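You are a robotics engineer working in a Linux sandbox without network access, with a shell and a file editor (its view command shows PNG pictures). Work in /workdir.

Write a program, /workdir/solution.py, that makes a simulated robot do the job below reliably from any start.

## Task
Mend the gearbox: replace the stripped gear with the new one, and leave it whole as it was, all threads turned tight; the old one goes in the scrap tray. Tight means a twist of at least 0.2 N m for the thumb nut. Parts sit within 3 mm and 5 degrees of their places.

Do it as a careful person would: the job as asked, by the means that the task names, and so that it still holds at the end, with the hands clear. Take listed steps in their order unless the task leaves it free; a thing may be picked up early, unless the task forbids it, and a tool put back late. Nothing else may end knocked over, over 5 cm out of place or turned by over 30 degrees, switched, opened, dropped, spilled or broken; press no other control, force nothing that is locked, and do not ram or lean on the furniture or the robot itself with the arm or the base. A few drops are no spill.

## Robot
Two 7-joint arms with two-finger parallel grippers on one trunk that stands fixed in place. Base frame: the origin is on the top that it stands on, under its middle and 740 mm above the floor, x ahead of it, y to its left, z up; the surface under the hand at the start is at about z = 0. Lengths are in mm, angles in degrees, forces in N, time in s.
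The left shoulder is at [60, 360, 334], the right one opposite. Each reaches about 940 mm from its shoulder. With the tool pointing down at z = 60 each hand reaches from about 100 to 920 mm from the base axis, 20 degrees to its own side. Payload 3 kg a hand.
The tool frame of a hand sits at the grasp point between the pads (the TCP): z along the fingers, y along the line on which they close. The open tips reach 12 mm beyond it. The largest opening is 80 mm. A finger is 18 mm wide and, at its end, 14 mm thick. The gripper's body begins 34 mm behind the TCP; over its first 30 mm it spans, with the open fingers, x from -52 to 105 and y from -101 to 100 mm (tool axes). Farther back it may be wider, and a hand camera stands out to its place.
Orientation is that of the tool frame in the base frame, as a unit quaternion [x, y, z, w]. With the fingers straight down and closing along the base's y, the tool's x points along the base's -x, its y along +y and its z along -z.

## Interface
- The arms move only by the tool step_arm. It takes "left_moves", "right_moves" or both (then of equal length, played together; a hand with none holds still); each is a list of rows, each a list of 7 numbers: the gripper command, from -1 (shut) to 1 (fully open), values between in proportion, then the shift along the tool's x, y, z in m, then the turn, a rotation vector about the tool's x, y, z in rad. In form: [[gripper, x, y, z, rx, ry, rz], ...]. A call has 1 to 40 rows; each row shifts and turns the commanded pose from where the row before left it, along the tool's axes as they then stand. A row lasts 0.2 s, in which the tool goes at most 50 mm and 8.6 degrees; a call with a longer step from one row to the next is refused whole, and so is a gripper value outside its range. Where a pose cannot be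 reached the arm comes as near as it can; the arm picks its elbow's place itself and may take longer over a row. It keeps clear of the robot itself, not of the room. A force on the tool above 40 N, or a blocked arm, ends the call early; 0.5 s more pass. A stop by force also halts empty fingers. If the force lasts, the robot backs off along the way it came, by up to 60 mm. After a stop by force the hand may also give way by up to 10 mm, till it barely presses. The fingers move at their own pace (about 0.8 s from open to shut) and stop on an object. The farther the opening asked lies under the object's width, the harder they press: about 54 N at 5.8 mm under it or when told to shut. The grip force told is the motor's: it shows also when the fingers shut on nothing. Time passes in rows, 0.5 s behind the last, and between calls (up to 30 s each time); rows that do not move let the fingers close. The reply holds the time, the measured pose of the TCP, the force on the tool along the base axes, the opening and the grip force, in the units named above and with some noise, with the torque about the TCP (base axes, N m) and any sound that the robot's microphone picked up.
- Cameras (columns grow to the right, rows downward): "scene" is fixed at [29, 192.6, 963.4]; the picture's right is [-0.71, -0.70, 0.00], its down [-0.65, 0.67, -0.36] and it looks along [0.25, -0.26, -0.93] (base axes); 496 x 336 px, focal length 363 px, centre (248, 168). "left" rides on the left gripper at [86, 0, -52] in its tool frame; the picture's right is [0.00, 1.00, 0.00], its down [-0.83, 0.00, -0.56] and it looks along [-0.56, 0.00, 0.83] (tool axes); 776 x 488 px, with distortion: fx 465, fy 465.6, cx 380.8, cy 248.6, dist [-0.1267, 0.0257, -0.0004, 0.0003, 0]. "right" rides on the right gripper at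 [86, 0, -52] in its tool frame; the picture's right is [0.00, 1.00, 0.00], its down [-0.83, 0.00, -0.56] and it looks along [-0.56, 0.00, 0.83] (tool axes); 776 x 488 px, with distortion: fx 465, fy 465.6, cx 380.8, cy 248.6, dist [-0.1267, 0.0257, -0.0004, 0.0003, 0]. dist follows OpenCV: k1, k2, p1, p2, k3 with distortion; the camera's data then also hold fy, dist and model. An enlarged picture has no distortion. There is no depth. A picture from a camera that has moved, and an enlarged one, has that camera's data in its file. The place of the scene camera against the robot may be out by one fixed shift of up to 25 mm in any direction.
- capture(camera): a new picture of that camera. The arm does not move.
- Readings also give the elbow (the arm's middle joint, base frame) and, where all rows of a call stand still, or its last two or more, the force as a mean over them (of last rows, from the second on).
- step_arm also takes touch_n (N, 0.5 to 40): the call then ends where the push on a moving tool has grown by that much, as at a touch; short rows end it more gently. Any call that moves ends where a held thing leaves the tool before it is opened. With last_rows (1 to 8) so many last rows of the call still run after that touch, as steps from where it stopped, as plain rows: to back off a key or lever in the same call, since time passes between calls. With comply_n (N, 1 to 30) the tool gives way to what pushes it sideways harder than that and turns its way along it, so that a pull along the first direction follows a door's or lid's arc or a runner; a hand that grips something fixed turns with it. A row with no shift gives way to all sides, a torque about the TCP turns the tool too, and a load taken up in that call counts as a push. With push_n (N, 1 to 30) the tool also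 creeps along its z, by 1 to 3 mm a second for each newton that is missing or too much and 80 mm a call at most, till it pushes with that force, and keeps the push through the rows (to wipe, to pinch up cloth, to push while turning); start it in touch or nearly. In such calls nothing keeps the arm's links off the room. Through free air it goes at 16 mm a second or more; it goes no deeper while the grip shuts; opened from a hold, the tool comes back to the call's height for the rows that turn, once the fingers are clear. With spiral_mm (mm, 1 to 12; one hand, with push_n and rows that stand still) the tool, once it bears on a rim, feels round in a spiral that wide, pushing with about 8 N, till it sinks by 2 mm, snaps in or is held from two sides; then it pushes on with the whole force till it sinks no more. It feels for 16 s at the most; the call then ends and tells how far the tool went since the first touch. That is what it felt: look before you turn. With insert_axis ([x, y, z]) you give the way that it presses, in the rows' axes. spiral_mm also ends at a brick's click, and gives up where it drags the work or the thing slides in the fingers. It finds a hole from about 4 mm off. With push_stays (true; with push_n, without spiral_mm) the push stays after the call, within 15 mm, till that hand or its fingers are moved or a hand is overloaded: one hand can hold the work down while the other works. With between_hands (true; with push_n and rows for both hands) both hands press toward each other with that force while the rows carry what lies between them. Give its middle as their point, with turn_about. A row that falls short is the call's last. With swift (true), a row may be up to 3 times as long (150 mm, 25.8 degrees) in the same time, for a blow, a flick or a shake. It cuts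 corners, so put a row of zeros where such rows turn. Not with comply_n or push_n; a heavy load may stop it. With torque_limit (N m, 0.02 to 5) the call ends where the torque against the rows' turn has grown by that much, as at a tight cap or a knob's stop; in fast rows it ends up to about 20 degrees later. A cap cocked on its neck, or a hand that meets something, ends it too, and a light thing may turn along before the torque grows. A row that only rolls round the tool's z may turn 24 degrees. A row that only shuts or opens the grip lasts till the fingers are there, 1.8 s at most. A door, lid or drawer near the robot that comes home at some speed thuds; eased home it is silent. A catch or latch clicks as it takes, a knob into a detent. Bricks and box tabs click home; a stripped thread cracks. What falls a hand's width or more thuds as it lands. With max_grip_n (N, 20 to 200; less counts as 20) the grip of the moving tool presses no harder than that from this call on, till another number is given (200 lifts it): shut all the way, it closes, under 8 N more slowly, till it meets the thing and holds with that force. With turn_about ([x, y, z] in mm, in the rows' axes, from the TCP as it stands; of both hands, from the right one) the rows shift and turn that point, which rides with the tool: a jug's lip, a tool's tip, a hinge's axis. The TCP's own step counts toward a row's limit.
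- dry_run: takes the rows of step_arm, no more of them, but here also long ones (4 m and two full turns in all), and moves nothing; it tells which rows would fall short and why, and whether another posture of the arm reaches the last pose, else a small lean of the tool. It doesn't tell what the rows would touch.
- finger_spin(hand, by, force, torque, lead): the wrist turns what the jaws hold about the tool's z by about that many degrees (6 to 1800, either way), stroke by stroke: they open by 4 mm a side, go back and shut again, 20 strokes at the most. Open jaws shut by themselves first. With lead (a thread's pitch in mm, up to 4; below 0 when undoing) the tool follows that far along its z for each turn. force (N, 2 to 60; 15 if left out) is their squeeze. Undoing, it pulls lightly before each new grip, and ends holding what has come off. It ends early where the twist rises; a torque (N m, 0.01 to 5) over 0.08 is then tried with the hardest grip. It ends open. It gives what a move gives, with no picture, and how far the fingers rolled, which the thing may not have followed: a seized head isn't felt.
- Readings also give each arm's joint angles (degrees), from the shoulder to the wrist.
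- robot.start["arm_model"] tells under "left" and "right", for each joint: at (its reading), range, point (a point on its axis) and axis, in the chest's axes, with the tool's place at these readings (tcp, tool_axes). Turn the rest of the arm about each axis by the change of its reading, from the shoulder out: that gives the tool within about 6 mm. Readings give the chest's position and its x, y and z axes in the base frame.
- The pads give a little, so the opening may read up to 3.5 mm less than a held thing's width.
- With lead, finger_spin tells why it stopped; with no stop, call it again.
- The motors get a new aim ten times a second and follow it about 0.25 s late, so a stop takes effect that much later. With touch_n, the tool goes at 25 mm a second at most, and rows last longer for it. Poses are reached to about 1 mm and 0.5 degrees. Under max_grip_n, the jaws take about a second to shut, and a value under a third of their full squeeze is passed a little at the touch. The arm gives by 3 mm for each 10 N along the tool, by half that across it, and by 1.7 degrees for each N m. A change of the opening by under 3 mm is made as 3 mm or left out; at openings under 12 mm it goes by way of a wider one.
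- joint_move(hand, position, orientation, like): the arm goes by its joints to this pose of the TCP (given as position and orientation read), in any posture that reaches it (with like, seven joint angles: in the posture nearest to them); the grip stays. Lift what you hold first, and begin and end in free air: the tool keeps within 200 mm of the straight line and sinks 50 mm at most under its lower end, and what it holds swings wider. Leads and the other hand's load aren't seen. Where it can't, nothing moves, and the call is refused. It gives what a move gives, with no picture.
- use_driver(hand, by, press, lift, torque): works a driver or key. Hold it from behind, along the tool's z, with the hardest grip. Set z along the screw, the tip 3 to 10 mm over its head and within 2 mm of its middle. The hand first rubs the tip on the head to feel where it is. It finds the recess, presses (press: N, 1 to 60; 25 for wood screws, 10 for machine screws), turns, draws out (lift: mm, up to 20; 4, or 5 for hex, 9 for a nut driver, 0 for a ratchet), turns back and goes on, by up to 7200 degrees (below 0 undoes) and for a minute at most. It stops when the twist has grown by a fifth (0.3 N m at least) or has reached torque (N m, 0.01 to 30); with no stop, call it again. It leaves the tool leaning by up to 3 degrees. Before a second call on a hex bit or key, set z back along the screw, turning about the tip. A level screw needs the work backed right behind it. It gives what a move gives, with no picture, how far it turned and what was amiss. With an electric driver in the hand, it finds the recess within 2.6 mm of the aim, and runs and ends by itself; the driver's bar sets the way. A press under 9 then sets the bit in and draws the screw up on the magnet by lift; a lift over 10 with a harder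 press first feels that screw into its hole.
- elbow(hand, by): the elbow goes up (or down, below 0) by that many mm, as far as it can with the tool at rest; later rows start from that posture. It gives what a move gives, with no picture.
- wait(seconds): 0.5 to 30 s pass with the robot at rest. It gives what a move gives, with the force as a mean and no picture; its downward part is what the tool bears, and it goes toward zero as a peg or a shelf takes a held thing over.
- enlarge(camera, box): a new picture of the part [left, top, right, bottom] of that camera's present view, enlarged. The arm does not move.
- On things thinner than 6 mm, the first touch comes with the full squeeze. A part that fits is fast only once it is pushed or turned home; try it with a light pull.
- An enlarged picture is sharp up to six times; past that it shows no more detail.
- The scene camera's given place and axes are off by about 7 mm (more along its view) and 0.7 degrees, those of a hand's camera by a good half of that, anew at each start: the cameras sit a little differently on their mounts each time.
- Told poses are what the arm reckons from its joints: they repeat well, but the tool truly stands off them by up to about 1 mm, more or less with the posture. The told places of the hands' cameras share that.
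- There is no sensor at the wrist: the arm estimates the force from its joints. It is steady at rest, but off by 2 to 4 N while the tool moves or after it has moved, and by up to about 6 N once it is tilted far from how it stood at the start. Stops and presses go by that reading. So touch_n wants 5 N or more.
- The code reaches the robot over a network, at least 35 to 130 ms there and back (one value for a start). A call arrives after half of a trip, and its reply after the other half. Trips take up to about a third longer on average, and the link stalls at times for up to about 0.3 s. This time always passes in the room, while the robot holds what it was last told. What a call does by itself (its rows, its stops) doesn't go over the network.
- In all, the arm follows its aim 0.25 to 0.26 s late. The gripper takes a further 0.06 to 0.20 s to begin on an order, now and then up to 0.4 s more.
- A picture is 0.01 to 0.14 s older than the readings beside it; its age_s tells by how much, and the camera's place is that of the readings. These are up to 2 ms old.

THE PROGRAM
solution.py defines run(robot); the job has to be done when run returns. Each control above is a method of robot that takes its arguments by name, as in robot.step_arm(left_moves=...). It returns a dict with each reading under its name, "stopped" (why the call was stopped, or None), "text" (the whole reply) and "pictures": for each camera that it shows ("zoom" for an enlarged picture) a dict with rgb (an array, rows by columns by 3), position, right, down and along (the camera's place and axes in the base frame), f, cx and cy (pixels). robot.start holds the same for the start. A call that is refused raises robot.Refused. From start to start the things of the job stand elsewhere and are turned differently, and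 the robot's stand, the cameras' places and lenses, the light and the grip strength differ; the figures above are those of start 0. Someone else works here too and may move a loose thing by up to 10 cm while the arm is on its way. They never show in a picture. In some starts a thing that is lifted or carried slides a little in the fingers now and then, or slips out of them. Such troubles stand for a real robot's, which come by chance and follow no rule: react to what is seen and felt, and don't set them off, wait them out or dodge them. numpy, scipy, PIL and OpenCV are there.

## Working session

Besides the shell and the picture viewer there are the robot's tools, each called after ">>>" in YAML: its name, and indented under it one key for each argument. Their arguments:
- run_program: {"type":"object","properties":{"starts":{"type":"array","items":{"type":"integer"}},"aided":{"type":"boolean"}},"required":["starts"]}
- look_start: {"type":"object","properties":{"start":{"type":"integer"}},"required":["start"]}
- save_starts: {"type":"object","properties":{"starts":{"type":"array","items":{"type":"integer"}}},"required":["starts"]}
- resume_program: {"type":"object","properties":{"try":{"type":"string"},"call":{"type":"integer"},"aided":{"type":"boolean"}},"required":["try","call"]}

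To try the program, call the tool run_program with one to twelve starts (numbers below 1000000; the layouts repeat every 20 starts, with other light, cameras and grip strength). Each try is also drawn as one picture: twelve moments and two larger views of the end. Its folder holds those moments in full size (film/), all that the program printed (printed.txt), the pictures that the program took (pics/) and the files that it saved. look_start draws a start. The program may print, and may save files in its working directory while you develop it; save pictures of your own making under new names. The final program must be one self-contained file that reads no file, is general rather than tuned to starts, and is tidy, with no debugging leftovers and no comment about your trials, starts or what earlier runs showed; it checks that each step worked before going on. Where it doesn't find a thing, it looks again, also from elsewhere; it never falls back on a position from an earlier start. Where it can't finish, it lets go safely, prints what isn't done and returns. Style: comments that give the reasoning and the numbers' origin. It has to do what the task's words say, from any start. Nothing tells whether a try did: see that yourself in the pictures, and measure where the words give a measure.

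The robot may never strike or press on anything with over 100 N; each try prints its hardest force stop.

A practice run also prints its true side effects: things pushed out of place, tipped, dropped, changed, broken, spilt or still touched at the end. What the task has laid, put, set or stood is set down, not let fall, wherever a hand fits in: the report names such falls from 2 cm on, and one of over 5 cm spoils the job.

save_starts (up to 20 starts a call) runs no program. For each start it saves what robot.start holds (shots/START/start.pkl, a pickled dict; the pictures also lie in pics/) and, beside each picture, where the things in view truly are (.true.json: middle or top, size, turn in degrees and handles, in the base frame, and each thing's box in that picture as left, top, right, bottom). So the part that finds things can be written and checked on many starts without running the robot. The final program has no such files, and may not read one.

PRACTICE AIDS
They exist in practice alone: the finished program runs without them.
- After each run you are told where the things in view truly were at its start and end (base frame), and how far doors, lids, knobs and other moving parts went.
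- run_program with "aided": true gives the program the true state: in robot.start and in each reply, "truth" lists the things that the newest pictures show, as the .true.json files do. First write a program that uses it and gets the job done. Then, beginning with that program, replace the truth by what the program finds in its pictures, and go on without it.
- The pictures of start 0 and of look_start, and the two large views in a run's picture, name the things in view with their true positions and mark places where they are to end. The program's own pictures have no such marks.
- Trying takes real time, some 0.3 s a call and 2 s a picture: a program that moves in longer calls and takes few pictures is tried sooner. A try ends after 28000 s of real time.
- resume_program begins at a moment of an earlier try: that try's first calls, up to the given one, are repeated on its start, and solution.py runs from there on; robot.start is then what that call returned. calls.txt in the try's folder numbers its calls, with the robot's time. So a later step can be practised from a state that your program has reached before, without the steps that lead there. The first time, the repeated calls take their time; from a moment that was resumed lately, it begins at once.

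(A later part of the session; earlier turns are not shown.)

```bash
cd /workdir; cat dev/debug.py dev/m.py; ls runs/021_start1 | head -20; grep -v '^\[[0-9]* [0-9]*s\]    ' runs/021_start1/log.txt | cut -c1-220 | head -150
```

```text
# ================= dev only
import pickle as _pk, time as _tm, traceback as _tb
np.set_printoptions(suppress=True,precision=2,linewidth=220)
_D=dict(n=0,t=0,truth=[],calls=0,last=None)
_print=print
def log(*a):
    with open('log.txt','a') as f: _print(f"[{_D['calls']} {_D['t']:.0f}s]",*a,file=f)
def print(*a): log('PRINT',*a); _print(*[str(x)[:70] for x in a])
_read=Arm.read
def _r(self,reply):
    _read(self,reply); _D['t']=reply['time_s']
    for l in reply.get('text','').split('\n'):
        if 'out of reach' in l or 'sound' in l or 'heard' in l or 'micro' in l: log('TEXT',l[:200])
Arm.read=_r
_play=Arm.play
def _p(self,rows,**o):
    _D['calls']+=(len(rows)+39)//40; s=_play(self,rows,**o)
    log(f'   {self.side[0]} n={len(rows)}',o or '',self.pose[:3,3].round(1),f'yaw {heading(self.pose):.1f} tilt {tilt(self.pose):.1f} w {self.width} F',self.force,'j',self.joints.round().astype(int),('STOP '+s[:110]) if s else ''); return s
Arm.play=_p
class _Rob:
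    def __init__(s,r): s.r=r; s.start=r.start; s.Refused=r.Refused
    def capture(s,**k):
        r=s.r.capture(**k); _D['calls']+=1; _D['truth']=r.get('truth') or []; _D['pic']=r['pictures'][k['camera']]; return r
    def __getattr__(s,n): return getattr(s.r,n)
_look=Arm.look
def _l(self):
    v=_look(self); _D['n']+=1; log('LOOK',_D['n'])
    b=_D['job'].bench
    _pk.dump(dict(pic={k:x for k,x in _D['pic'].items() if k!='rgb'},side=self.side,pose=self.pose,mount=self.mount,width=self.width,calibrated=self.calibrated,truth=_D['truth'],
        state=[(t.name,'box' if t.carrier is b.box else 'hand' if t.carrier else None,None if t.local is None else t.local.copy()) for t in b.things]),open(f"v{_D['n']:03}.pkl",'wb'))
    cv2.imwrite(f"v{_D['n']:03}.png",v.rgb[:,:,::-1]); return v
Arm.look=_l
_NAME={'gearbox':'gearbox base','cover':'clear cover','scrap tray':'scrap','leaflet':'gearbox leaflet'}
def _err(t):
    if t.local is None: return ''
    c=[x for x in _D['truth'] if x['name']==_NAME.get(t.name,t.name)]
    p=apply(t.pose,(0,0,{'gearbox':38.5,'scrap tray':4,'gear board':12,'leaflet':0}.get(t.name,t.blocks[0][3]/2)))
    if not c: return f'at {p.round(1)} tilt {tilt(t.pose):.1f}'
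    x=min(c,key=lambda x:np.linalg.norm(p-x.get('centre',x.get('top'))))
    return f"at {p.round(0)} err {(p-x.get('centre',x.get('top'))).round(1)} yaw {wrap(heading(t.pose)-x['yaw'],getattr(t,'pitch',360) or 1e-3):.1f} tilt {tilt(t.pose):.1f}/{x.get('tilt')}"
_bf=best_fit
def best_fit(*a):
    r=_bf(*a); _D['sh'].append(round(float(r[0]),2)); return r
def _wrap_see(name):
    f=getattr(Bench,name)
    def g(self,view,*a):
        outer=_D.get('sh'); _D['sh']=[]; t0=_tm.process_time(); r=f(self,view,*a)
        t=a[0] if a and isinstance(a[0],Thing) else self.tray if name=='see_tray' else self.box
        if outer is None: log(' ',name,t.name,bool(r),_D['sh'],_err(t),f'h {t.height:.1f}' if name=='see_fitted' and hasattr(t,'height') else '',numbers(t.local).round(1) if name=='see_held' else '',f'{_tm.process_time()-t0:.1f}s')
        else: outer.append(t.name[:3]+str(_D['sh'][:1]))
        _D['sh']=outer; return r
    setattr(Bench,name,g)
for _n in [n for n in vars(Bench) if n.startswith('see_') or n=='find']: _wrap_see(_n)
def _wrap_step(name):
    f=getattr(Job,name)
    def g(self,*a,**k):
        log(name.upper(),*[x.name for x in a if isinstance(x,Thing)]); r=f(self,*a,**k)
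        if name in('feel_down','stroke_range'): log('  ->',np.round(r,1))
        return r
    setattr(Job,name,g)
for _n in 'survey calibrate search set_aside scrap refit screw_on unscrew slide_on pick_up set_down park feel_down stroke_range'.split(): _wrap_step(_n)
_init=Job.__init__
def _i(self,robot): _init(self,robot); _D['job']=self
Job.__init__=_i
_run=run
def run(robot):
    try: _run(_Rob(robot))
    except Exception: log(_tb.format_exc()); _print(_tb.format_exc()[-300:])
    log('END')
import sys,cv2,numpy as np
d=sys.argv[1]; n=sys.argv[2].split(','); cols=int(sys.argv[3]) if len(sys.argv)>3 else 2; w=int(sys.argv[4]) if len(sys.argv)>4 else 776
h=int(w*488/776)
ims=[]
for k in n:
    im=cv2.imread(f'{d}/x_{k}.png') 
    if im is None: im=cv2.imread(f'{d}/{k}.png')
    s=min(w/im.shape[1],h/im.shape[0]); im=cv2.resize(im,None,fx=s,fy=s,interpolation=cv2.INTER_AREA)
    c=np.zeros((h,w,3),'uint8'); c[:im.shape[0],:im.shape[1]]=im[:h,:w]
    cv2.putText(c,k,(5,20),0,0.6,(0,255,255),2); ims.append(c)
while len(ims)%cols: ims.append(ims[0]*0)
cv2.imwrite('/workdir/dev/v.png',np.vstack([np.hstack(ims[i:i+cols]) for i in range(0,len(ims),cols)]))
calls.txt
film
film.png
log.txt
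pics
printed.txt
solution.py
v001.pkl
v001.png
v002.pkl
v002.png
v003.pkl
v003.png
v004.pkl
v004.png
v005.pkl
v005.png
v006.pkl
v006.png
v007.pkl
[0 0s] SURVEY
[0 0s] PARK
[2 5s] SEARCH gearbox leaflet
[4 8s] LOOK 1
[4 8s]   find gearbox True [0.7] at [290. 107.  32.] err [ 5.4 -5.  -7.1] yaw -0.3 tilt 0.5/0   1.7s
[4 8s]   find leaflet True [0.88] at [521. 117. 132.] err [-22.6  -3.4  -0.7] yaw 90.9 tilt 62.9/0   0.8s
[4 8s] CALIBRATE
[6 13s] LOOK 2
[6 13s]   see_box gearbox True [0.63, 'red[0.61]', 'str[0.35]', 'blu[0.51]', 'gre[0.65]', 'cov[0.51]', 'thu[0.8]', 'thu[0.49]'] at [291. 112.  32.] err [ 6.1 -0.1 -7.2] yaw -0.6 tilt 0.2/0   0.8s
[8 17s] LOOK 3
[8 17s]   see_box gearbox True [0.7, 'red[0.66]', 'str[0.63]', 'blu[0.63]', 'gre[0.56]', 'cov[0.55]', 'thu[0.78]', 'thu[0.77]'] at [283. 105.  33.] err [-1.5 -6.6 -5.9] yaw -0.3 tilt 0.8/0   0.7s
[10 21s] LOOK 4
[10 21s]   see_box gearbox True [0.65, 'red[0.62]', 'str[0.66]', 'blu[0.61]', 'gre[0.53]', 'cov[0.59]', 'thu[0.0]', 'thu[0.75]'] at [277. 111.  33.] err [-7.8 -0.7 -5.6] yaw -0.2 tilt 1.1/0   0.7s
[12 24s] LOOK 5
[12 24s]   see_box gearbox True [0.71, 'red[0.73]', 'str[0.65]', 'blu[0.64]', 'gre[0.58]', 'cov[0.64]', 'thu[0.75]', 'thu[0.82]'] at [278. 118.  37.] err [-6.7  6.5 -2. ] yaw -0.1 tilt 0.9/0   0.7s
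[12 24s] SEARCH scrap tray gear board new gear leaflet
[14 31s] LOOK 6
[14 31s]   find scrap tray True [0.67] at [281. 349.   6.] err [ -2.8 -23.2   2. ] yaw 89.6 tilt 0.2/None   0.5s
[14 31s]   find gear board True [0.77] at [317. -80.  11.] err [-1.2 -0.1 -0.8] yaw 179.4 tilt 0.1/0   0.6s
[14 31s]   find new gear True [0.73, 0.32, 0.31, 0.26] at [ 299. -130.   20.] err [-1.6 -1.2 -4. ] yaw -0.8 tilt 1.6/0   1.8s
[14 31s]   find leaflet True [0.93] at [521. 119. 133.] err [-23.1  -0.6   0.4] yaw 89.1 tilt 60.5/0   1.0s
[14 31s] SET_ASIDE thumb nut
[14 31s] UNSCREW thumb nut
[16 38s] LOOK 7
[16 38s]   see_box gearbox True [0.68, 'red[0.7]', 'str[0.49]', 'blu[0.72]', 'gre[0.61]', 'cov[0.64]', 'thu[0.0]', 'thu[0.76]'] at [284. 113.  40.] err [-0.6  1.1  0.6] yaw -0.3 tilt 0.4/0   0.5s
[16 38s]   see_fitted thumb nut True [0.76] at [235.  24.  73.] err [-0.3  2.2  1.3] yaw -0.0 tilt 0.4/0 h -0.1  0.0s
[18 42s] STROKE_RANGE thumb nut
[18 42s]   -> [-227.5   12.5]
[20 46s] STROKE_RANGE thumb nut
[20 46s]   -> [-227.5   12.5]
[42 123s] PICK_UP thumb nut
[45 126s] LOOK 8
[45 126s]   see_held thumb nut True [0.85] at [234.  25.  87.] err [-0.7  0.8  0.2] yaw 0.0 tilt 0.7/0  [  -0.6    0.4  -15.7   -0.2    0.6 -126.4] 0.1s
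[45 126s] SET_DOWN thumb nut
[47 132s] FEEL_DOWN
[48 134s]   -> 0.6
[51 137s] LOOK 9
[51 137s]   see_loose thumb nut True [0.76] at [ 154. -125.    9.] err [1.5 0.8 1.7] yaw 0.0 tilt 2.2/0   0.2s
[51 137s] SET_ASIDE thumb nut
[51 137s] PARK
[53 146s] CALIBRATE
[55 149s] LOOK 10
[55 149s]   see_box gearbox True [0.71, 'red[0.75]', 'str[0.54]', 'blu[0.72]', 'gre[0.56]', 'cov[0.64]', 'thu[0.77]'] at [282. 119.  36.] err [-3.3  6.5 -3.1] yaw 0.3 tilt 1.0/0   0.6s
[57 152s] LOOK 11
[57 152s]   see_box gearbox True [0.73, 'red[0.67]', 'str[0.74]', 'blu[0.67]', 'gre[0.52]', 'cov[0.65]', 'thu[0.85]'] at [277. 114.  37.] err [-7.6  0.6 -2. ] yaw 0.5 tilt 0.7/0   0.6s
[59 156s] LOOK 12
[59 156s]   see_box gearbox True [0.77, 'red[0.73]', 'str[0.66]', 'blu[0.75]', 'gre[0.74]', 'cov[0.64]', 'thu[0.88]'] at [282. 107.  36.] err [-2.6 -6.4 -3.3] yaw 0.2 tilt 1.2/0   0.7s
[61 160s] LOOK 13
[61 160s]   see_box gearbox True [0.68, 'red[0.74]', 'str[0.69]', 'blu[0.64]', 'gre[0.58]', 'cov[0.54]', 'thu[0.0]'] at [290. 109.  36.] err [ 4.6 -4.1 -3.4] yaw 0.3 tilt 0.6/0   0.6s
[61 160s] UNSCREW thumb nut
[63 164s] LOOK 14
[63 164s]   see_box gearbox True [0.72, 'red[0.68]', 'str[0.72]', 'blu[0.57]', 'gre[0.0]', 'cov[0.69]', 'thu[0.63]'] at [284. 113.  39.] err [-0.9 -0.1 -0.3] yaw -0.2 tilt 0.4/0   0.4s
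[63 164s]   see_fitted thumb nut True [0.62] at [334. 202.  72.] err [-0.1  0.1 -0.5] yaw -0.0 tilt 0.4/0 h 0.1  0.0s
[65 168s] STROKE_RANGE thumb nut
[65 168s]   -> [-11. 229.]
[67 171s] STROKE_RANGE thumb nut
[67 171s]   -> [-11. 229.]
[89 249s] PICK_UP thumb nut
[92 252s] LOOK 15
[92 252s]   see_held thumb nut True [0.86] at [333. 203.  89.] err [-0.7  1.1  0.8] yaw -0.0 tilt 0.5/0  [ -0.4  -0.3 -13.8   0.3   0.6  17.4] 0.1s
[92 252s] SET_DOWN thumb nut
[94 258s] FEEL_DOWN
[95 260s]   -> 0.7
[98 262s] LOOK 16
[98 262s]   see_loose thumb nut True [0.83] at [141. 196.   8.] err [-0.5 -0.7  0.9] yaw -0.0 tilt 1.7/0   0.1s
[98 262s] SET_ASIDE cover
[100 265s] LOOK 17
[100 265s]   see_box gearbox True [0.74, 'red[0.75]', 'str[0.73]', 'blu[0.68]', 'gre[0.63]', 'cov[0.72]'] at [284. 113.  38.] err [-0.6  0.  -0.6] yaw 0.2 tilt 0.6/0   0.6s
[100 265s]   see_fitted cover True [0.72] at [285. 113.  69.] err [-0.4  0.3 -0.6] yaw 0.2 tilt 0.6/0 h -0.1  0.0s
[102 269s] PICK_UP cover
[105 272s] LOOK 18
[105 272s]   see_held cover True [0.66] at [284. 113.  90.] err [-0.7  1.3  0. ] yaw -0.2 tilt 0.3/0  [  0.9   2.3 -20.   -0.9   0.3  89.6] 0.1s
[105 272s] SET_DOWN cover
[107 280s] FEEL_DOWN
[108 283s]   -> -0.5
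[111 285s] LOOK 19
[111 285s]   see_loose cover True [0.73] at [ 449. -196.    9.] err [ 0.5  0.9 -1.1] yaw 0.5 tilt 0.8/0   0.2s
[111 285s] SET_ASIDE blue gear
[113 288s] LOOK 20
[113 288s]   see_box gearbox True [0.8, 'red[0.86]', 'str[0.82]', 'blu[0.87]', 'gre[0.82]'] at [285. 113.  39.] err [-0.4  0.2 -0.5] yaw 0.1 tilt 0.4/0   0.4s
[113 288s]   see_fitted blue gear True [0.87] at [276.  98.  49.] err [-0.8 -0.   0.1] yaw -8.1 tilt 0.4/0 h -0.1  0.0s
[115 292s] PICK_UP blue gear
[118 295s] LOOK 21
[118 295s]   see_held blue gear True [0.82] at [276.  98.  78.] err [-0.7  0.2  0.4] yaw -8.2 tilt 0.3/0  [ -0.5  -0.3 -22.6  -0.2   0.1 110.1] 0.2s
[118 295s] SET_DOWN blue gear
[120 301s] FEEL_DOWN
[121 303s]   -> 0.2
[124 306s] LOOK 22
[124 306s]   see_loose blue gear True [0.92] at [ 448. -280.   10.] err [ 0.3  0.2 -0.3] yaw 7.6 tilt 0.1/0   0.4s
[124 306s] SCRAP stripped gear
[126 310s] LOOK 23
[126 310s]   see_box gearbox True [0.82, 'red[0.84]', 'str[0.82]', 'gre[0.79]'] at [285. 113.  38.] err [-0.4  0.2 -1. ] yaw 0.1 tilt 0.5/0   0.4s
[126 310s]   see_fitted stripped gear True [0.81] at [296. 133.  43.] err [-3.5  1.9 -0.6] yaw -0.1 tilt 0.5/0 h 0.0  0.1s
[128 313s] PICK_UP stripped gear
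[132 319s] LOOK 24
[132 319s]   see_held stripped gear True [0.78, 0.77] at [281. 348. 150.] err [-2.4  2.2  0.1] yaw -0.5 tilt 0.2/0  [ -0.2  -0.3 -32.7   0.1   0.2 100.2] 0.3s
[132 319s]   see_tray scrap tray True [0.54] at [283. 353.   4.] err [ -0.7 -19.1  -0.1] yaw 90.2 tilt 0.4/None   0.1s
[132 319s] SET_DOWN stripped gear
[134 322s] FEEL_DOWN
[135 325s]   -> 0.5
[138 327s] LOOK 25
[138 327s]   see_loose stripped gear True [0.83, 0.83] at [284. 353.  20.] err [-2.4  1.9  0.8] yaw 0.1 tilt 0.3/0   0.7s
[138 327s] REFIT new gear
[138 327s] PARK
[142 340s] LOOK 26
[142 340s]   see_loose new gear True [0.82, 0.82] at [ 301. -128.   25.] err [0.4 1.  0.8] yaw -0.8 tilt 0.2/0   0.7s
[144 344s] PICK_UP new gear
[147 346s] LOOK 27
[147 346s]   see_held new gear True [0.75, 0.75] at [ 302. -128.   45.] err [0.6 0.5 1. ] yaw -0.7 tilt 0.3/0  [  0.1   0.1 -32.7  -0.1   0.3 130.2] 0.3s
[147 346s] SET_DOWN new gear
[149 353s] FEEL_DOWN
[150 355s]   -> 0.7
[153 357s] LOOK 28
[153 357s]   see_loose new gear True [0.81, 0.81] at [351.  13.  17.] err [0.1 0.4 1.5] yaw 0.1 tilt 0.0/0   0.7s
[153 357s] PARK
[157 373s] LOOK 29
[157 373s]   see_loose new gear True [0.82, 0.82] at [351.  13.  16.] err [0.1 0.4 0.8] yaw 0.2 tilt 0.1/0   0.7s
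[159 377s] PICK_UP new gear
[161 380s] SLIDE_ON new gear
[163 382s] LOOK 30
[163 382s]   see_held new gear True [0.78, 0.78] at [295. 133.  91.] err [-0.1  0.4  0.7] yaw 0.1 tilt 0.7/1  [   0.4   -0.3  -33.7   -0.3    0.2 -119.9] 0.3s
[163 382s]   see_box gearbox True [0.78, 'red[0.85]', 'gre[0.8]'] at [285. 114.  38.] err [-0.5  0.5 -0.6] yaw 0.3 tilt 0.5/0   0.3s
[165 384s] FEEL_DOWN
[167 391s]   -> 0.7
[171 394s] LOOK 31
[171 394s]   see_box gearbox True [0.82, 'red[0.83]', 'new[0.86]', 'gre[0.77]'] at [285. 113.  38.] err [-0.5  0.2 -0.8] yaw 0.2 tilt 0.5/0   0.3s
[171 394s]   see_fitted new gear True [0.85] at [295. 133.  43.] err [-0.6 -0.  -0.5] yaw 0.1 tilt 0.5/0 h 0.3  0.0s
[171 394s] REFIT blue gear
[173 398s] LOOK 32
[173 398s]   see_loose blue gear True [0.91] at [ 448. -280.   10.] err [0.3 0.5 0.1] yaw 7.6 tilt 0.3/0   0.4s
[175 401s] PICK_UP blue gear
[177 404s] SLIDE_ON blue gear
[179 408s] LOOK 33
[179 408s]   see_held blue gear True [0.82] at [278.  99.  85.] err [-0.3  0.2 -0.3] yaw -8.1 tilt 0.6/0  [  0.3  -0.3 -23.7  -0.2   0.  -27.6] 0.2s
[179 408s]   see_box gearbox True [0.7, 'red[0.85]', 'new[0.81]', 'gre[0.84]'] at [285. 113.  39.] err [ 0.   0.3 -0.3] yaw 0.3 tilt 0.5/0   0.3s
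[181 410s] FEEL_DOWN
[182 414s]   -> -0.1
[185 416s] LOOK 34
[185 416s]   see_box gearbox True [0.74, 'red[0.85]', 'new[0.84]', 'blu[0.79]', 'gre[0.71]'] at [285. 113.  39.] err [-0.2 -0.3 -0.2] yaw 0.2 tilt 0.6/0   0.4s
[185 416s]   see_fitted blue gear True [0.8] at [276.  97.  49.] err [-0.6  0.4  0.4] yaw 7.6 tilt 0.6/0 h -0.2  0.0s
[185 416s] REFIT cover
[187 420s] LOOK 35
[187 420s]   see_loose cover True [0.69] at [ 449. -196.    9.] err [ 0.5  1.  -1.2] yaw 0.5 tilt 0.8/0   0.2s
[189 423s] PICK_UP cover
[191 426s] SLIDE_ON cover
[193 431s] LOOK 36
[193 431s]   see_held cover True [0.72] at [285. 114. 100.] err [-1.2  0.8 -0.6] yaw -0.9 tilt 1.1/1  [  0.2   2.4 -20.1  -1.3   0.5  88.9] 0.1s
[193 431s]   see_box gearbox True [0.77, 'red[0.88]', 'new[0.81]', 'blu[0.76]', 'gre[0.85]'] at [284. 113.  39.] err [-0.5  0.1 -0.5] yaw 0.2 tilt 0.5/0   0.4s
[195 433s] FEEL_DOWN
[197 436s]   -> 10.2
```

```bash
cd /workdir; awk '/\[191 /{f=1} f' runs/021_start1/log.txt | cut -c1-230 | head -70
```

```text
[191 426s]    r n=6 {'touch_n': 10} [ 450.9 -196.5   39.3] yaw 90.6 tilt 0.8 w 21.1 F [-1.7  1.6  0.1] j [ 22  19   0 150   0  12 -68] 
[191 426s] SLIDE_ON cover
[192 431s]    r n=21  [286.2 116.  111. ] yaw 151.2 tilt 0.2 w 21.1 F [-2.9  0.9 -0.5] j [ 44  19  19 132 -12  31 -78] 
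[193 431s] LOOK 36
[193 431s]   see_held cover True [0.72] at [285. 114. 100.] err [-1.2  0.8 -0.6] yaw -0.9 tilt 1.1/1  [  0.2   2.4 -20.1  -1.3   0.5  88.9] 0.1s
[193 431s]   see_box gearbox True [0.77, 'red[0.88]', 'new[0.81]', 'blu[0.76]', 'gre[0.85]'] at [284. 113.  39.] err [-0.5  0.1 -0.5] yaw 0.2 tilt 0.5/0   0.4s
[194 432s]    r n=3  [286.5 116.6 100.2] yaw 152.4 tilt 2.0 w 21.1 F [-2.4  0.5 -2.7] j [ 45  21  19 130 -14  32 -78] 
[195 433s]    r n=1  [286.  115.3  99. ] yaw 152.2 tilt 1.6 w 21.1 F [-3.1  0.7 -1.6] j [ 45  21  19 131 -14  32 -78] 
[195 433s] FEEL_DOWN
[196 435s]    r n=11 {'touch_n': 6} [285.9 115.6  92.2] yaw 152.4 tilt 2.1 w 21.1 F [ 0.6 -0.2 -2.1] j [ 45  22  18 130 -15  31 -77] STOP stopped in row 6 (right hand): the force on the tool changed by as much as was asked; the co
[197 436s]    r n=8 {'touch_n': 9} [285.8 115.6  90.3] yaw 152.4 tilt 2.3 w 21.1 F [-1.4  0.8 -1.7] j [ 45  22  18 130 -15  32 -77] STOP stopped in row 4 (right hand): the force on the tool changed by as much as was asked; the com
[197 436s]   -> 10.2
[198 438s]    r n=3 {'touch_n': 10} [286.  115.5 102. ] yaw 152.3 tilt 1.6 w 21.1 F [-2.5  1.1 -0.8] j [ 44  21  19 131 -14  32 -78] 
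[198 438s] PRINT the cover stopped 10 mm over its place; trying again
[199 439s]    r n=4  [285.5 115.2 140.4] yaw 152.4 tilt 1.7 w 21.1 F [-1.8 -0.2 -0.7] j [ 43  16  22 131 -10  37 -80] 
[199 439s] REFIT cover
[199 439s] SLIDE_ON cover
[200 440s]    r n=3  [286.2 115.9 108.8] yaw 152.2 tilt 1.3 w 21.1 F [-2.1  1.2 -0.8] j [ 44  20  20 131 -14  32 -78] 
[201 440s] LOOK 37
[201 440s]   see_held cover True [0.58] at [282. 114.  97.] err [-3.5  2.1 -2.4] yaw -3.4 tilt 5.6/2  [  3.6   2.7 -21.7  -6.5  -3.2  86.3] 0.1s
[201 440s]   see_box gearbox True [0.81, 'red[0.85]', 'new[0.86]', 'blu[0.76]', 'gre[0.82]'] at [285. 113.  38.] err [-0.5  0.2 -0.5] yaw 0.1 tilt 0.5/0   0.4s
[202 442s]    r n=1  [287.6 115.9 110.9] yaw 154.9 tilt 7.2 w 21.1 F [-1.3  0.1  2.3] j [ 48  20  17 129 -21  37 -73] 
[203 442s] LOOK 38
[203 442s]   see_held cover True [0.61] at [286. 113. 100.] err [-1.6  0.6 -1. ] yaw -2.2 tilt 1.5/7  [  1.9   2.7 -20.5  -5.7  -3.   87. ] 0.1s
[203 442s]   see_box gearbox True [0.79, 'red[0.85]', 'new[0.82]', 'blu[0.76]', 'gre[0.79]'] at [284. 113.  38.] err [-0.5  0.1 -0.5] yaw 0.2 tilt 0.5/0   0.4s
[204 443s]    r n=3  [286.5 117.4 101. ] yaw 154.3 tilt 5.8 w 21.1 F [-1.6  1.   1.5] j [ 48  21  17 130 -21  34 -72] 
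[205 444s]    r n=1  [286.2 117.4 100.7] yaw 154.2 tilt 6.0 w 21.1 F [-1.1  1.8  4. ] j [ 48  21  17 129 -21  34 -72] 
[205 444s] FEEL_DOWN
[206 446s]    r n=12 {'touch_n': 6} [285.4 116.9  96.8] yaw 154.2 tilt 5.9 w 21.1 F [-2.   1.   1.2] j [ 48  21  17 130 -22  33 -72] STOP stopped in row 5 (right hand): the force on the tool changed by as much as was asked; the co
[207 447s]    r n=10 {'touch_n': 9} [285.5 117.4  97.1] yaw 154.2 tilt 5.6 w 21.1 F [-1.2  0.9  1.8] j [ 48  22  17 130 -21  33 -72] STOP stopped in row 4 (right hand): the force on the tool changed by as much as was asked; the co
[207 447s]   -> 16.7
[208 457s]    r n=2 {'push_n': 6, 'spiral_mm': 3} [290.1 115.   89. ] yaw 155.4 tilt 7.8 w 21.1 F [-0.8  0.4  1.6] j [ 46  24  18 126 -20  39 -76] STOP stopped in row 2 (right hand): it sank and bears again, or is held from two si
[209 458s]    r n=4 {'touch_n': 10} [289.1 115.  102.3] yaw 155.4 tilt 7.8 w 21.1 F [-1.7  3.  -0.7] j [ 46  22  19 127 -18  40 -76] 
[209 458s] PRINT the cover stopped 9 mm over its place; trying again
[210 459s]    r n=4  [289.5 114.7 139.8] yaw 155.4 tilt 7.8 w 21.1 F [-0.8 -0.1  0. ] j [ 44  18  21 127 -15  44 -79] 
[210 459s] REFIT cover
[210 459s] SLIDE_ON cover
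[211 460s]    r n=3  [286.3 117.  109.4] yaw 154.7 tilt 6.0 w 21.1 F [-1.  -1.2 -0.8] j [ 46  20  19 129 -21  36 -73] 
[212 460s] LOOK 39
[212 460s]   see_held cover True [0.69] at [286. 113. 100.] err [-0.8  0.4 -0.5] yaw -0.1 tilt 5.7/6  [ -0.5   2.7 -19.6  -0.8   1.   89.4] 0.1s
[212 460s]   see_box gearbox True [0.77, 'red[0.84]', 'new[0.82]', 'blu[0.73]', 'gre[0.81]'] at [284. 113.  38.] err [-0.6  0.3 -0.7] yaw 0.3 tilt 0.5/0   0.4s
[213 462s]    r n=1  [285.6 117.1 108.5] yaw 151.5 tilt 1.5 w 21.1 F [ 0.3  1.5 -1.2] j [ 42  20  22 130 -14  33 -77] 
[214 462s] LOOK 40
[214 462s]   see_held cover True [0.73] at [284. 114.  98.] err [-1.8  0.3 -0.7] yaw -0.5 tilt 0.3/1  [ -0.1   2.6 -19.8  -0.9   1.3  89. ] 0.1s
[214 462s]   see_box gearbox True [0.78, 'red[0.84]', 'new[0.82]', 'blu[0.75]', 'gre[0.82]'] at [284. 113.  39.] err [-0.9  0.3 -0.5] yaw 0.3 tilt 0.4/0   0.4s
[215 464s]    r n=3  [284.9 116.4 100.3] yaw 152.5 tilt 2.0 w 21.1 F [-0.4  2.2 -1.7] j [ 42  21  22 130 -14  32 -78] 
[216 464s]    r n=1  [286.2 116.   98.1] yaw 152.3 tilt 1.6 w 21.1 F [-0.4  2.9 -1.3] j [ 42  22  21 130 -15  32 -78] 
[216 464s] FEEL_DOWN
[217 466s]    r n=11 {'touch_n': 6} [286.3 116.5  94.2] yaw 152.3 tilt 2.1 w 21.1 F [-1.5  3.4 -0.7] j [ 42  22  21 130 -15  32 -77] STOP stopped in row 5 (right hand): the force on the tool changed by as much as was asked; the co
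[218 468s]    r n=9 {'touch_n': 9} [286.5 116.4  91. ] yaw 152.2 tilt 2.3 w 21.1 F [-2.3  1.3 -2.2] j [ 42  23  21 130 -15  32 -77] STOP stopped in row 5 (right hand): the force on the tool changed by as much as was asked; the com
[218 468s]   -> 11.3
[219 469s]    r n=3 {'touch_n': 10} [286.1 116.1 101.2] yaw 152.2 tilt 1.5 w 21.1 F [-1.9  1.2 -2.7] j [ 42  21  22 131 -14  32 -78] 
[219 469s] PRINT the cover stopped 11 mm over its place; trying again
[220 470s]    r n=4  [285.6 116.  140.2] yaw 152.2 tilt 1.6 w 21.1 F [-1.   1.1 -1.1] j [ 40  16  24 131 -10  37 -80] 
[220 470s] REFIT cover
[220 470s] SLIDE_ON cover
[221 472s]    r n=3  [285.7 116.7 108.7] yaw 152.2 tilt 1.5 w 21.1 F [-1.2  0.8 -1.1] j [ 41  20  23 131 -14  33 -78] 
[222 472s] LOOK 41
[222 472s]   see_held cover True [0.56] at [284. 115.  98.] err [-1.1  2.  -1.2] yaw 2.5 tilt 3.9/2  [  0.7   2.5 -20.4   2.2  -1.6  92.2] 0.1s
[222 472s]   see_box gearbox True [0.79, 'red[0.87]', 'new[0.86]', 'blu[0.72]', 'gre[0.82]'] at [284. 113.  39.] err [-0.6  0.4 -0.4] yaw 0.2 tilt 0.4/0   0.4s
[223 473s]    r n=1  [285.9 114.7 110.4] yaw 149.4 tilt 2.2 w 21.1 F [-1.2  1.4 -1. ] j [ 41  19  22 134 -15  27 -74] 
[224 473s] LOOK 42
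[224 473s]   see_held cover True [0.74] at [286. 112. 101.] err [-0.1  0.5  0.9] yaw 0.3 tilt 1.2/1  [ -1.2   2.4 -18.9   0.7  -1.   89.9] 0.1s
[224 473s]   see_box gearbox True [0.78, 'red[0.86]', 'new[0.82]', 'blu[0.75]', 'gre[0.8]'] at [285. 113.  39.] err [-0.4  0.1 -0.2] yaw 0.2 tilt 0.4/0   0.4s
[225 474s]    r n=1  [284.7 115.9 107.4] yaw 151.0 tilt 0.5 w 21.1 F [-2.   0.7 -1.4] j [ 42  20  22 132 -15  30 -76] 
[226 474s] LOOK 43
[226 474s]   see_held cover True [0.6] at [283. 114.  96.] err [-1.3  1.4 -0.7] yaw -1.7 tilt 0.5/0  [  1.2   2.3 -20.6  -0.3  -0.2  88.3] 0.1s
[226 474s]   see_box gearbox True [0.78, 'red[0.86]', 'new[0.84]', 'blu[0.74]', 'gre[0.86]'] at [285. 113.  39.] err [-0.4  0.4 -0.4] yaw 0.1 tilt 0.5/0   0.4s
[227 476s]    r n=1  [286.6 116.4 109.8] yaw 152.6 tilt 0.6 w 21.1 F [-2.9  0.5 -0.9] j [ 41  20  22 132 -15  31 -77] 
[228 477s]    r n=3  [287.5 115.4 101.1] yaw 153.2 tilt 0.7 w 21.1 F [-2.1  2.1 -1. ] j [ 41  21  22 131 -16  31 -77] 
```

```bash
cd /workdir; awk '/REFIT cover/{f=1} f' runs/021_start9/log.txt | cut -c1-230 | head -50; grep -n "40 N\|STOP" runs/021_start9/log.txt | grep -v "torque grew\|force on the tool changed" | cut -c1-250
```

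```text
[183 392s] REFIT cover
[184 394s]    l n=7  [ 180.6 -149.9   80.3] yaw -120.0 tilt 0.5 w 31.4 F [ 0.4 -0.5 -0.6] j [ 28  32  46 130 -43  34 -14] 
[185 394s] LOOK 35
[185 394s]   see_loose cover True [0.88] at [ 183. -151.   10.] err [-0.6  0.8 -0.1] yaw 0.2 tilt 0.3/0   0.2s
[186 395s]    l n=2  [ 181.5 -149.8   42.4] yaw -119.7 tilt 0.4 w 31.4 F [-0.1  0.8 -0.5] j [ 33  37  40 128 -48  31 -10] 
[187 397s]    l n=6 {'touch_n': 8} [ 181.9 -149.5   20.2] yaw -119.6 tilt 0.4 w 31.4 F [0.7 0.5 0.4] j [ 35  40  36 126 -51  30  -8] 
[187 397s] PICK_UP cover
[188 398s]    l n=1 {'max_grip_n': 40} [ 181.9 -149.5   20.2] yaw -119.6 tilt 0.4 w 21.1 F [0.8 1.7 3.3] j [ 35  40  36 126 -51  29  -8] 
[189 400s]    l n=6 {'touch_n': 10} [ 182.1 -149.9   40. ] yaw -119.6 tilt 0.3 w 21.1 F [-1.3  0.1 -1.2] j [ 32  38  40 128 -50  32  -9] 
[189 400s] SLIDE_ON cover
[190 402s]    l n=10  [320.8 -75.3 109.5] yaw -157.0 tilt 0.6 w 21.1 F [-0.9  1.  -1.1] j [  0  30  56 134 -44  37 -68] 
[191 402s] LOOK 36
[191 402s]   see_held cover True [0.79] at [322. -78.  99.] err [-0.5 -0.1  0.4] yaw -0.6 tilt 1.3/0  [  0.7   2.5 -19.6  -2.1   0.3  88.4] 0.1s
[191 402s]   see_box gearbox True [0.8, 'red[0.86]', 'new[0.84]', 'blu[0.9]', 'gre[0.89]'] at [321. -79.  39.] err [ 0.2  0.5 -0.2] yaw 0.6 tilt 0.3/0   0.4s
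[192 404s]    l n=3  [319.9 -75.5  99.7] yaw -156.1 tilt 2.0 w 21.1 F [-0.1  0.1 -1.4] j [  2  30  54 134 -46  34 -64] 
[193 405s]    l n=1  [319.9 -75.4  99.5] yaw -155.6 tilt 2.0 w 21.1 F [-1.   0.3 -0.8] j [  2  30  53 134 -46  34 -64] 
[193 405s] FEEL_DOWN
[194 406s]    l n=12 {'touch_n': 6} [320.4 -75.5  98.3] yaw -155.6 tilt 1.7 w 21.1 F [-0.9  0.8  0. ] j [  2  30  53 134 -46  35 -64] STOP stopped in row 3 (left hand): the force on the tool changed by as much as was asked; the co
[195 408s]    l n=11 {'touch_n': 9} [320.5 -75.2  97.2] yaw -155.6 tilt 1.8 w 21.1 F [-1.1  0.4  1.4] j [  3  30  53 134 -47  35 -64] STOP stopped in row 3 (left hand): the force on the tool changed by as much as was asked; the co
[195 408s]   -> 17.4
[196 412s]    l n=2 {'push_n': 6, 'spiral_mm': 3} [321.5 -74.3  88.6] yaw -156.9 tilt 5.6 w 21.1 F [-0.5  0.6  1.4] j [  3  30  50 136 -52  28 -62] STOP stopped in row 2 (left hand): it sank and bears again, or is held from two si
[197 413s]    l n=4 {'touch_n': 10} [320.9 -74.3 101.6] yaw -156.9 tilt 5.6 w 21.1 F [-0.7 -1.2 -2.5] j [  1  28  53 136 -49  29 -63] 
[197 413s] PRINT the cover stopped 9 mm over its place; trying again
[198 414s]    l n=4  [320.9 -73.8 140.6] yaw -156.7 tilt 5.5 w 21.1 F [-1.5 -0.3 -1. ] j [ -6  23  62 138 -41  32 -69] 
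[198 414s] REFIT cover
[198 414s] SLIDE_ON cover
[199 416s]    l n=3  [320.5 -75.6 108.3] yaw -156.0 tilt 2.1 w 21.1 F [-0.7 -0.7 -0.5] j [  1  28  55 134 -45  35 -66] 
[200 416s] LOOK 37
[200 416s]   see_held cover True [0.74] at [322. -78.  99.] err [0.1 0.5 0.9] yaw -2.0 tilt 0.8/2  [  0.1   2.6 -19.   -2.9   1.1  88. ] 0.1s
[200 416s]   see_box gearbox True [0.81, 'red[0.88]', 'new[0.85]', 'blu[0.89]', 'gre[0.89]'] at [321. -79.  39.] err [ 0.1  0.5 -0.1] yaw 0.7 tilt 0.3/0   0.4s
[201 418s]    l n=3  [319.4 -75.7  99.8] yaw -155.2 tilt 2.7 w 21.1 F [-1.   0.7  2.1] j [  3  29  53 135 -47  33 -63] 
[202 418s]    l n=1  [319.3 -75.7  99.5] yaw -155.1 tilt 2.7 w 21.1 F [0.6 0.9 4.2] j [  3  29  52 134 -47  33 -63] 
[202 418s] FEEL_DOWN
[203 420s]    l n=12 {'touch_n': 6} [319.  -75.5  97. ] yaw -155.1 tilt 2.8 w 21.1 F [-1.4  0.5  1.3] j [  3  29  52 134 -47  32 -63] STOP stopped in row 4 (left hand): the force on the tool changed by as much as was asked; the co
[204 421s]    l n=11 {'touch_n': 9} [318.8 -75.3  97. ] yaw -155.1 tilt 2.8 w 21.1 F [-0.2  0.2  1.7] j [  3  29  52 135 -47  32 -62] STOP stopped in row 4 (left hand): the force on the tool changed by as much as was asked; the co
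[204 421s]   -> 17.8
[205 434s]    l n=2 {'push_n': 6, 'spiral_mm': 3} [322.5 -73.7  88.3] yaw -155.8 tilt 7.1 w 21.1 F [-0.4  1.1 -0.5] j [  4  29  48 136 -52  25 -60] STOP stopped in row 2 (left hand): it sank and bears again, or is held from two si
[206 435s]    l n=4 {'touch_n': 10} [322.5 -73.5 101.3] yaw -155.8 tilt 7.1 w 21.1 F [-2.1  0.7 -0.4] j [  2  27  51 137 -50  26 -62] 
[206 435s] PRINT the cover stopped 9 mm over its place; trying again
[207 437s]    l n=4  [322.1 -73.4 139.3] yaw -155.8 tilt 7.2 w 21.1 F [-1.6 -0.5 -0.7] j [ -6  22  60 139 -41  28 -68] 
[207 437s] REFIT cover
[207 437s] SLIDE_ON cover
[208 438s]    l n=3  [319.3 -75.6 108.3] yaw -155.3 tilt 3.1 w 21.1 F [-0.6  0.1 -0.5] j [  2  27  54 135 -45  32 -64] 
[209 438s] LOOK 38
[209 438s]   see_held cover True [0.53] at [325. -76. 103.] err [4.2 2.6 4.6] yaw 0.7 tilt 6.0/2  [ -5.7   2.6 -15.5   2.4   4.9  90.9] 0.1s
[209 438s]   see_box gearbox True [0.81, 'red[0.88]', 'new[0.85]', 'blu[0.9]', 'gre[0.91]'] at [321. -78.  39.] err [ 0.2  0.8 -0.1] yaw 0.8 tilt 0.1/0   0.4s
[210 439s]    l n=1  [315.2 -76.7 105.5] yaw -158.1 tilt 5.1 w 21.1 F [0.  0.3 0.6] j [ -3  32  57 134 -40  34 -73] 
[211 439s] LOOK 39
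[211 439s]   see_held cover True [0.71] at [313. -81.  95.] err [-1.7 -1.  -0.5] yaw 0.2 tilt 5.8/5  [  2.6   2.6 -20.8  -2.5   1.1  90.4] 0.1s
[211 439s]   see_box gearbox True [0.79, 'red[0.85]', 'new[0.84]', 'blu[0.88]', 'gre[0.9]'] at [321. -78.  39.] err [ 0.2  0.8 -0.1] yaw 0.7 tilt 0.1/0   0.4s
96:[60 150s]    l n=6 {'max_grip_n': 60} [283.3  14.9  79. ] yaw -139.3 tilt 0.2 w 23.1 F [-1.7  1.4 -0.9] j [ 16  13  36 153 -24  18 -65] STOP stopped in row 3 (left hand): the force on the tool passed its limit at 40 N (the readings are from after 
97:[60 150s] PRINT stopped in row 3 (left hand): the force on the tool passed its limit at 40 N (the readings are from after the stop); the commanded pose is now the measured one; trying again
312:[196 412s]    l n=2 {'push_n': 6, 'spiral_mm': 3} [321.5 -74.3  88.6] yaw -156.9 tilt 5.6 w 21.1 F [-0.5  0.6  1.4] j [  3  30  50 136 -52  28 -62] STOP stopped in row 2 (left hand): it sank and bears again, or is held from two sides; the command
328:[205 434s]    l n=2 {'push_n': 6, 'spiral_mm': 3} [322.5 -73.7  88.3] yaw -155.8 tilt 7.1 w 21.1 F [-0.4  1.1 -0.5] j [  4  29  48 136 -52  25 -60] STOP stopped in row 2 (left hand): it sank and bears again, or is held from two sides; the command
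353:[219 451s]    l n=2 {'push_n': 6, 'spiral_mm': 3} [321.2 -74.3  88.2] yaw -156.5 tilt 7.0 w 21.1 F [-0.2 -0.5  2.3] j [  6  28  47 136 -53  25 -60] STOP stopped in row 2 (left hand): it sank and bears again, or is held from two sides; the command
369:[228 464s]    l n=2 {'push_n': 6, 'spiral_mm': 3} [321.  -74.4  87.9] yaw -157.0 tilt 7.7 w 21.3 F [-1.7 -0.4  1. ] j [  6  28  47 137 -53  24 -60] STOP stopped in row 2 (left hand): it sank and bears again, or is held from two sides; the command
```

```bash
cd /workdir; python dev/m.py runs/021_start1 v035,v036,v037,v041 2 776 2>/dev/null
```

```text
(no output)
```

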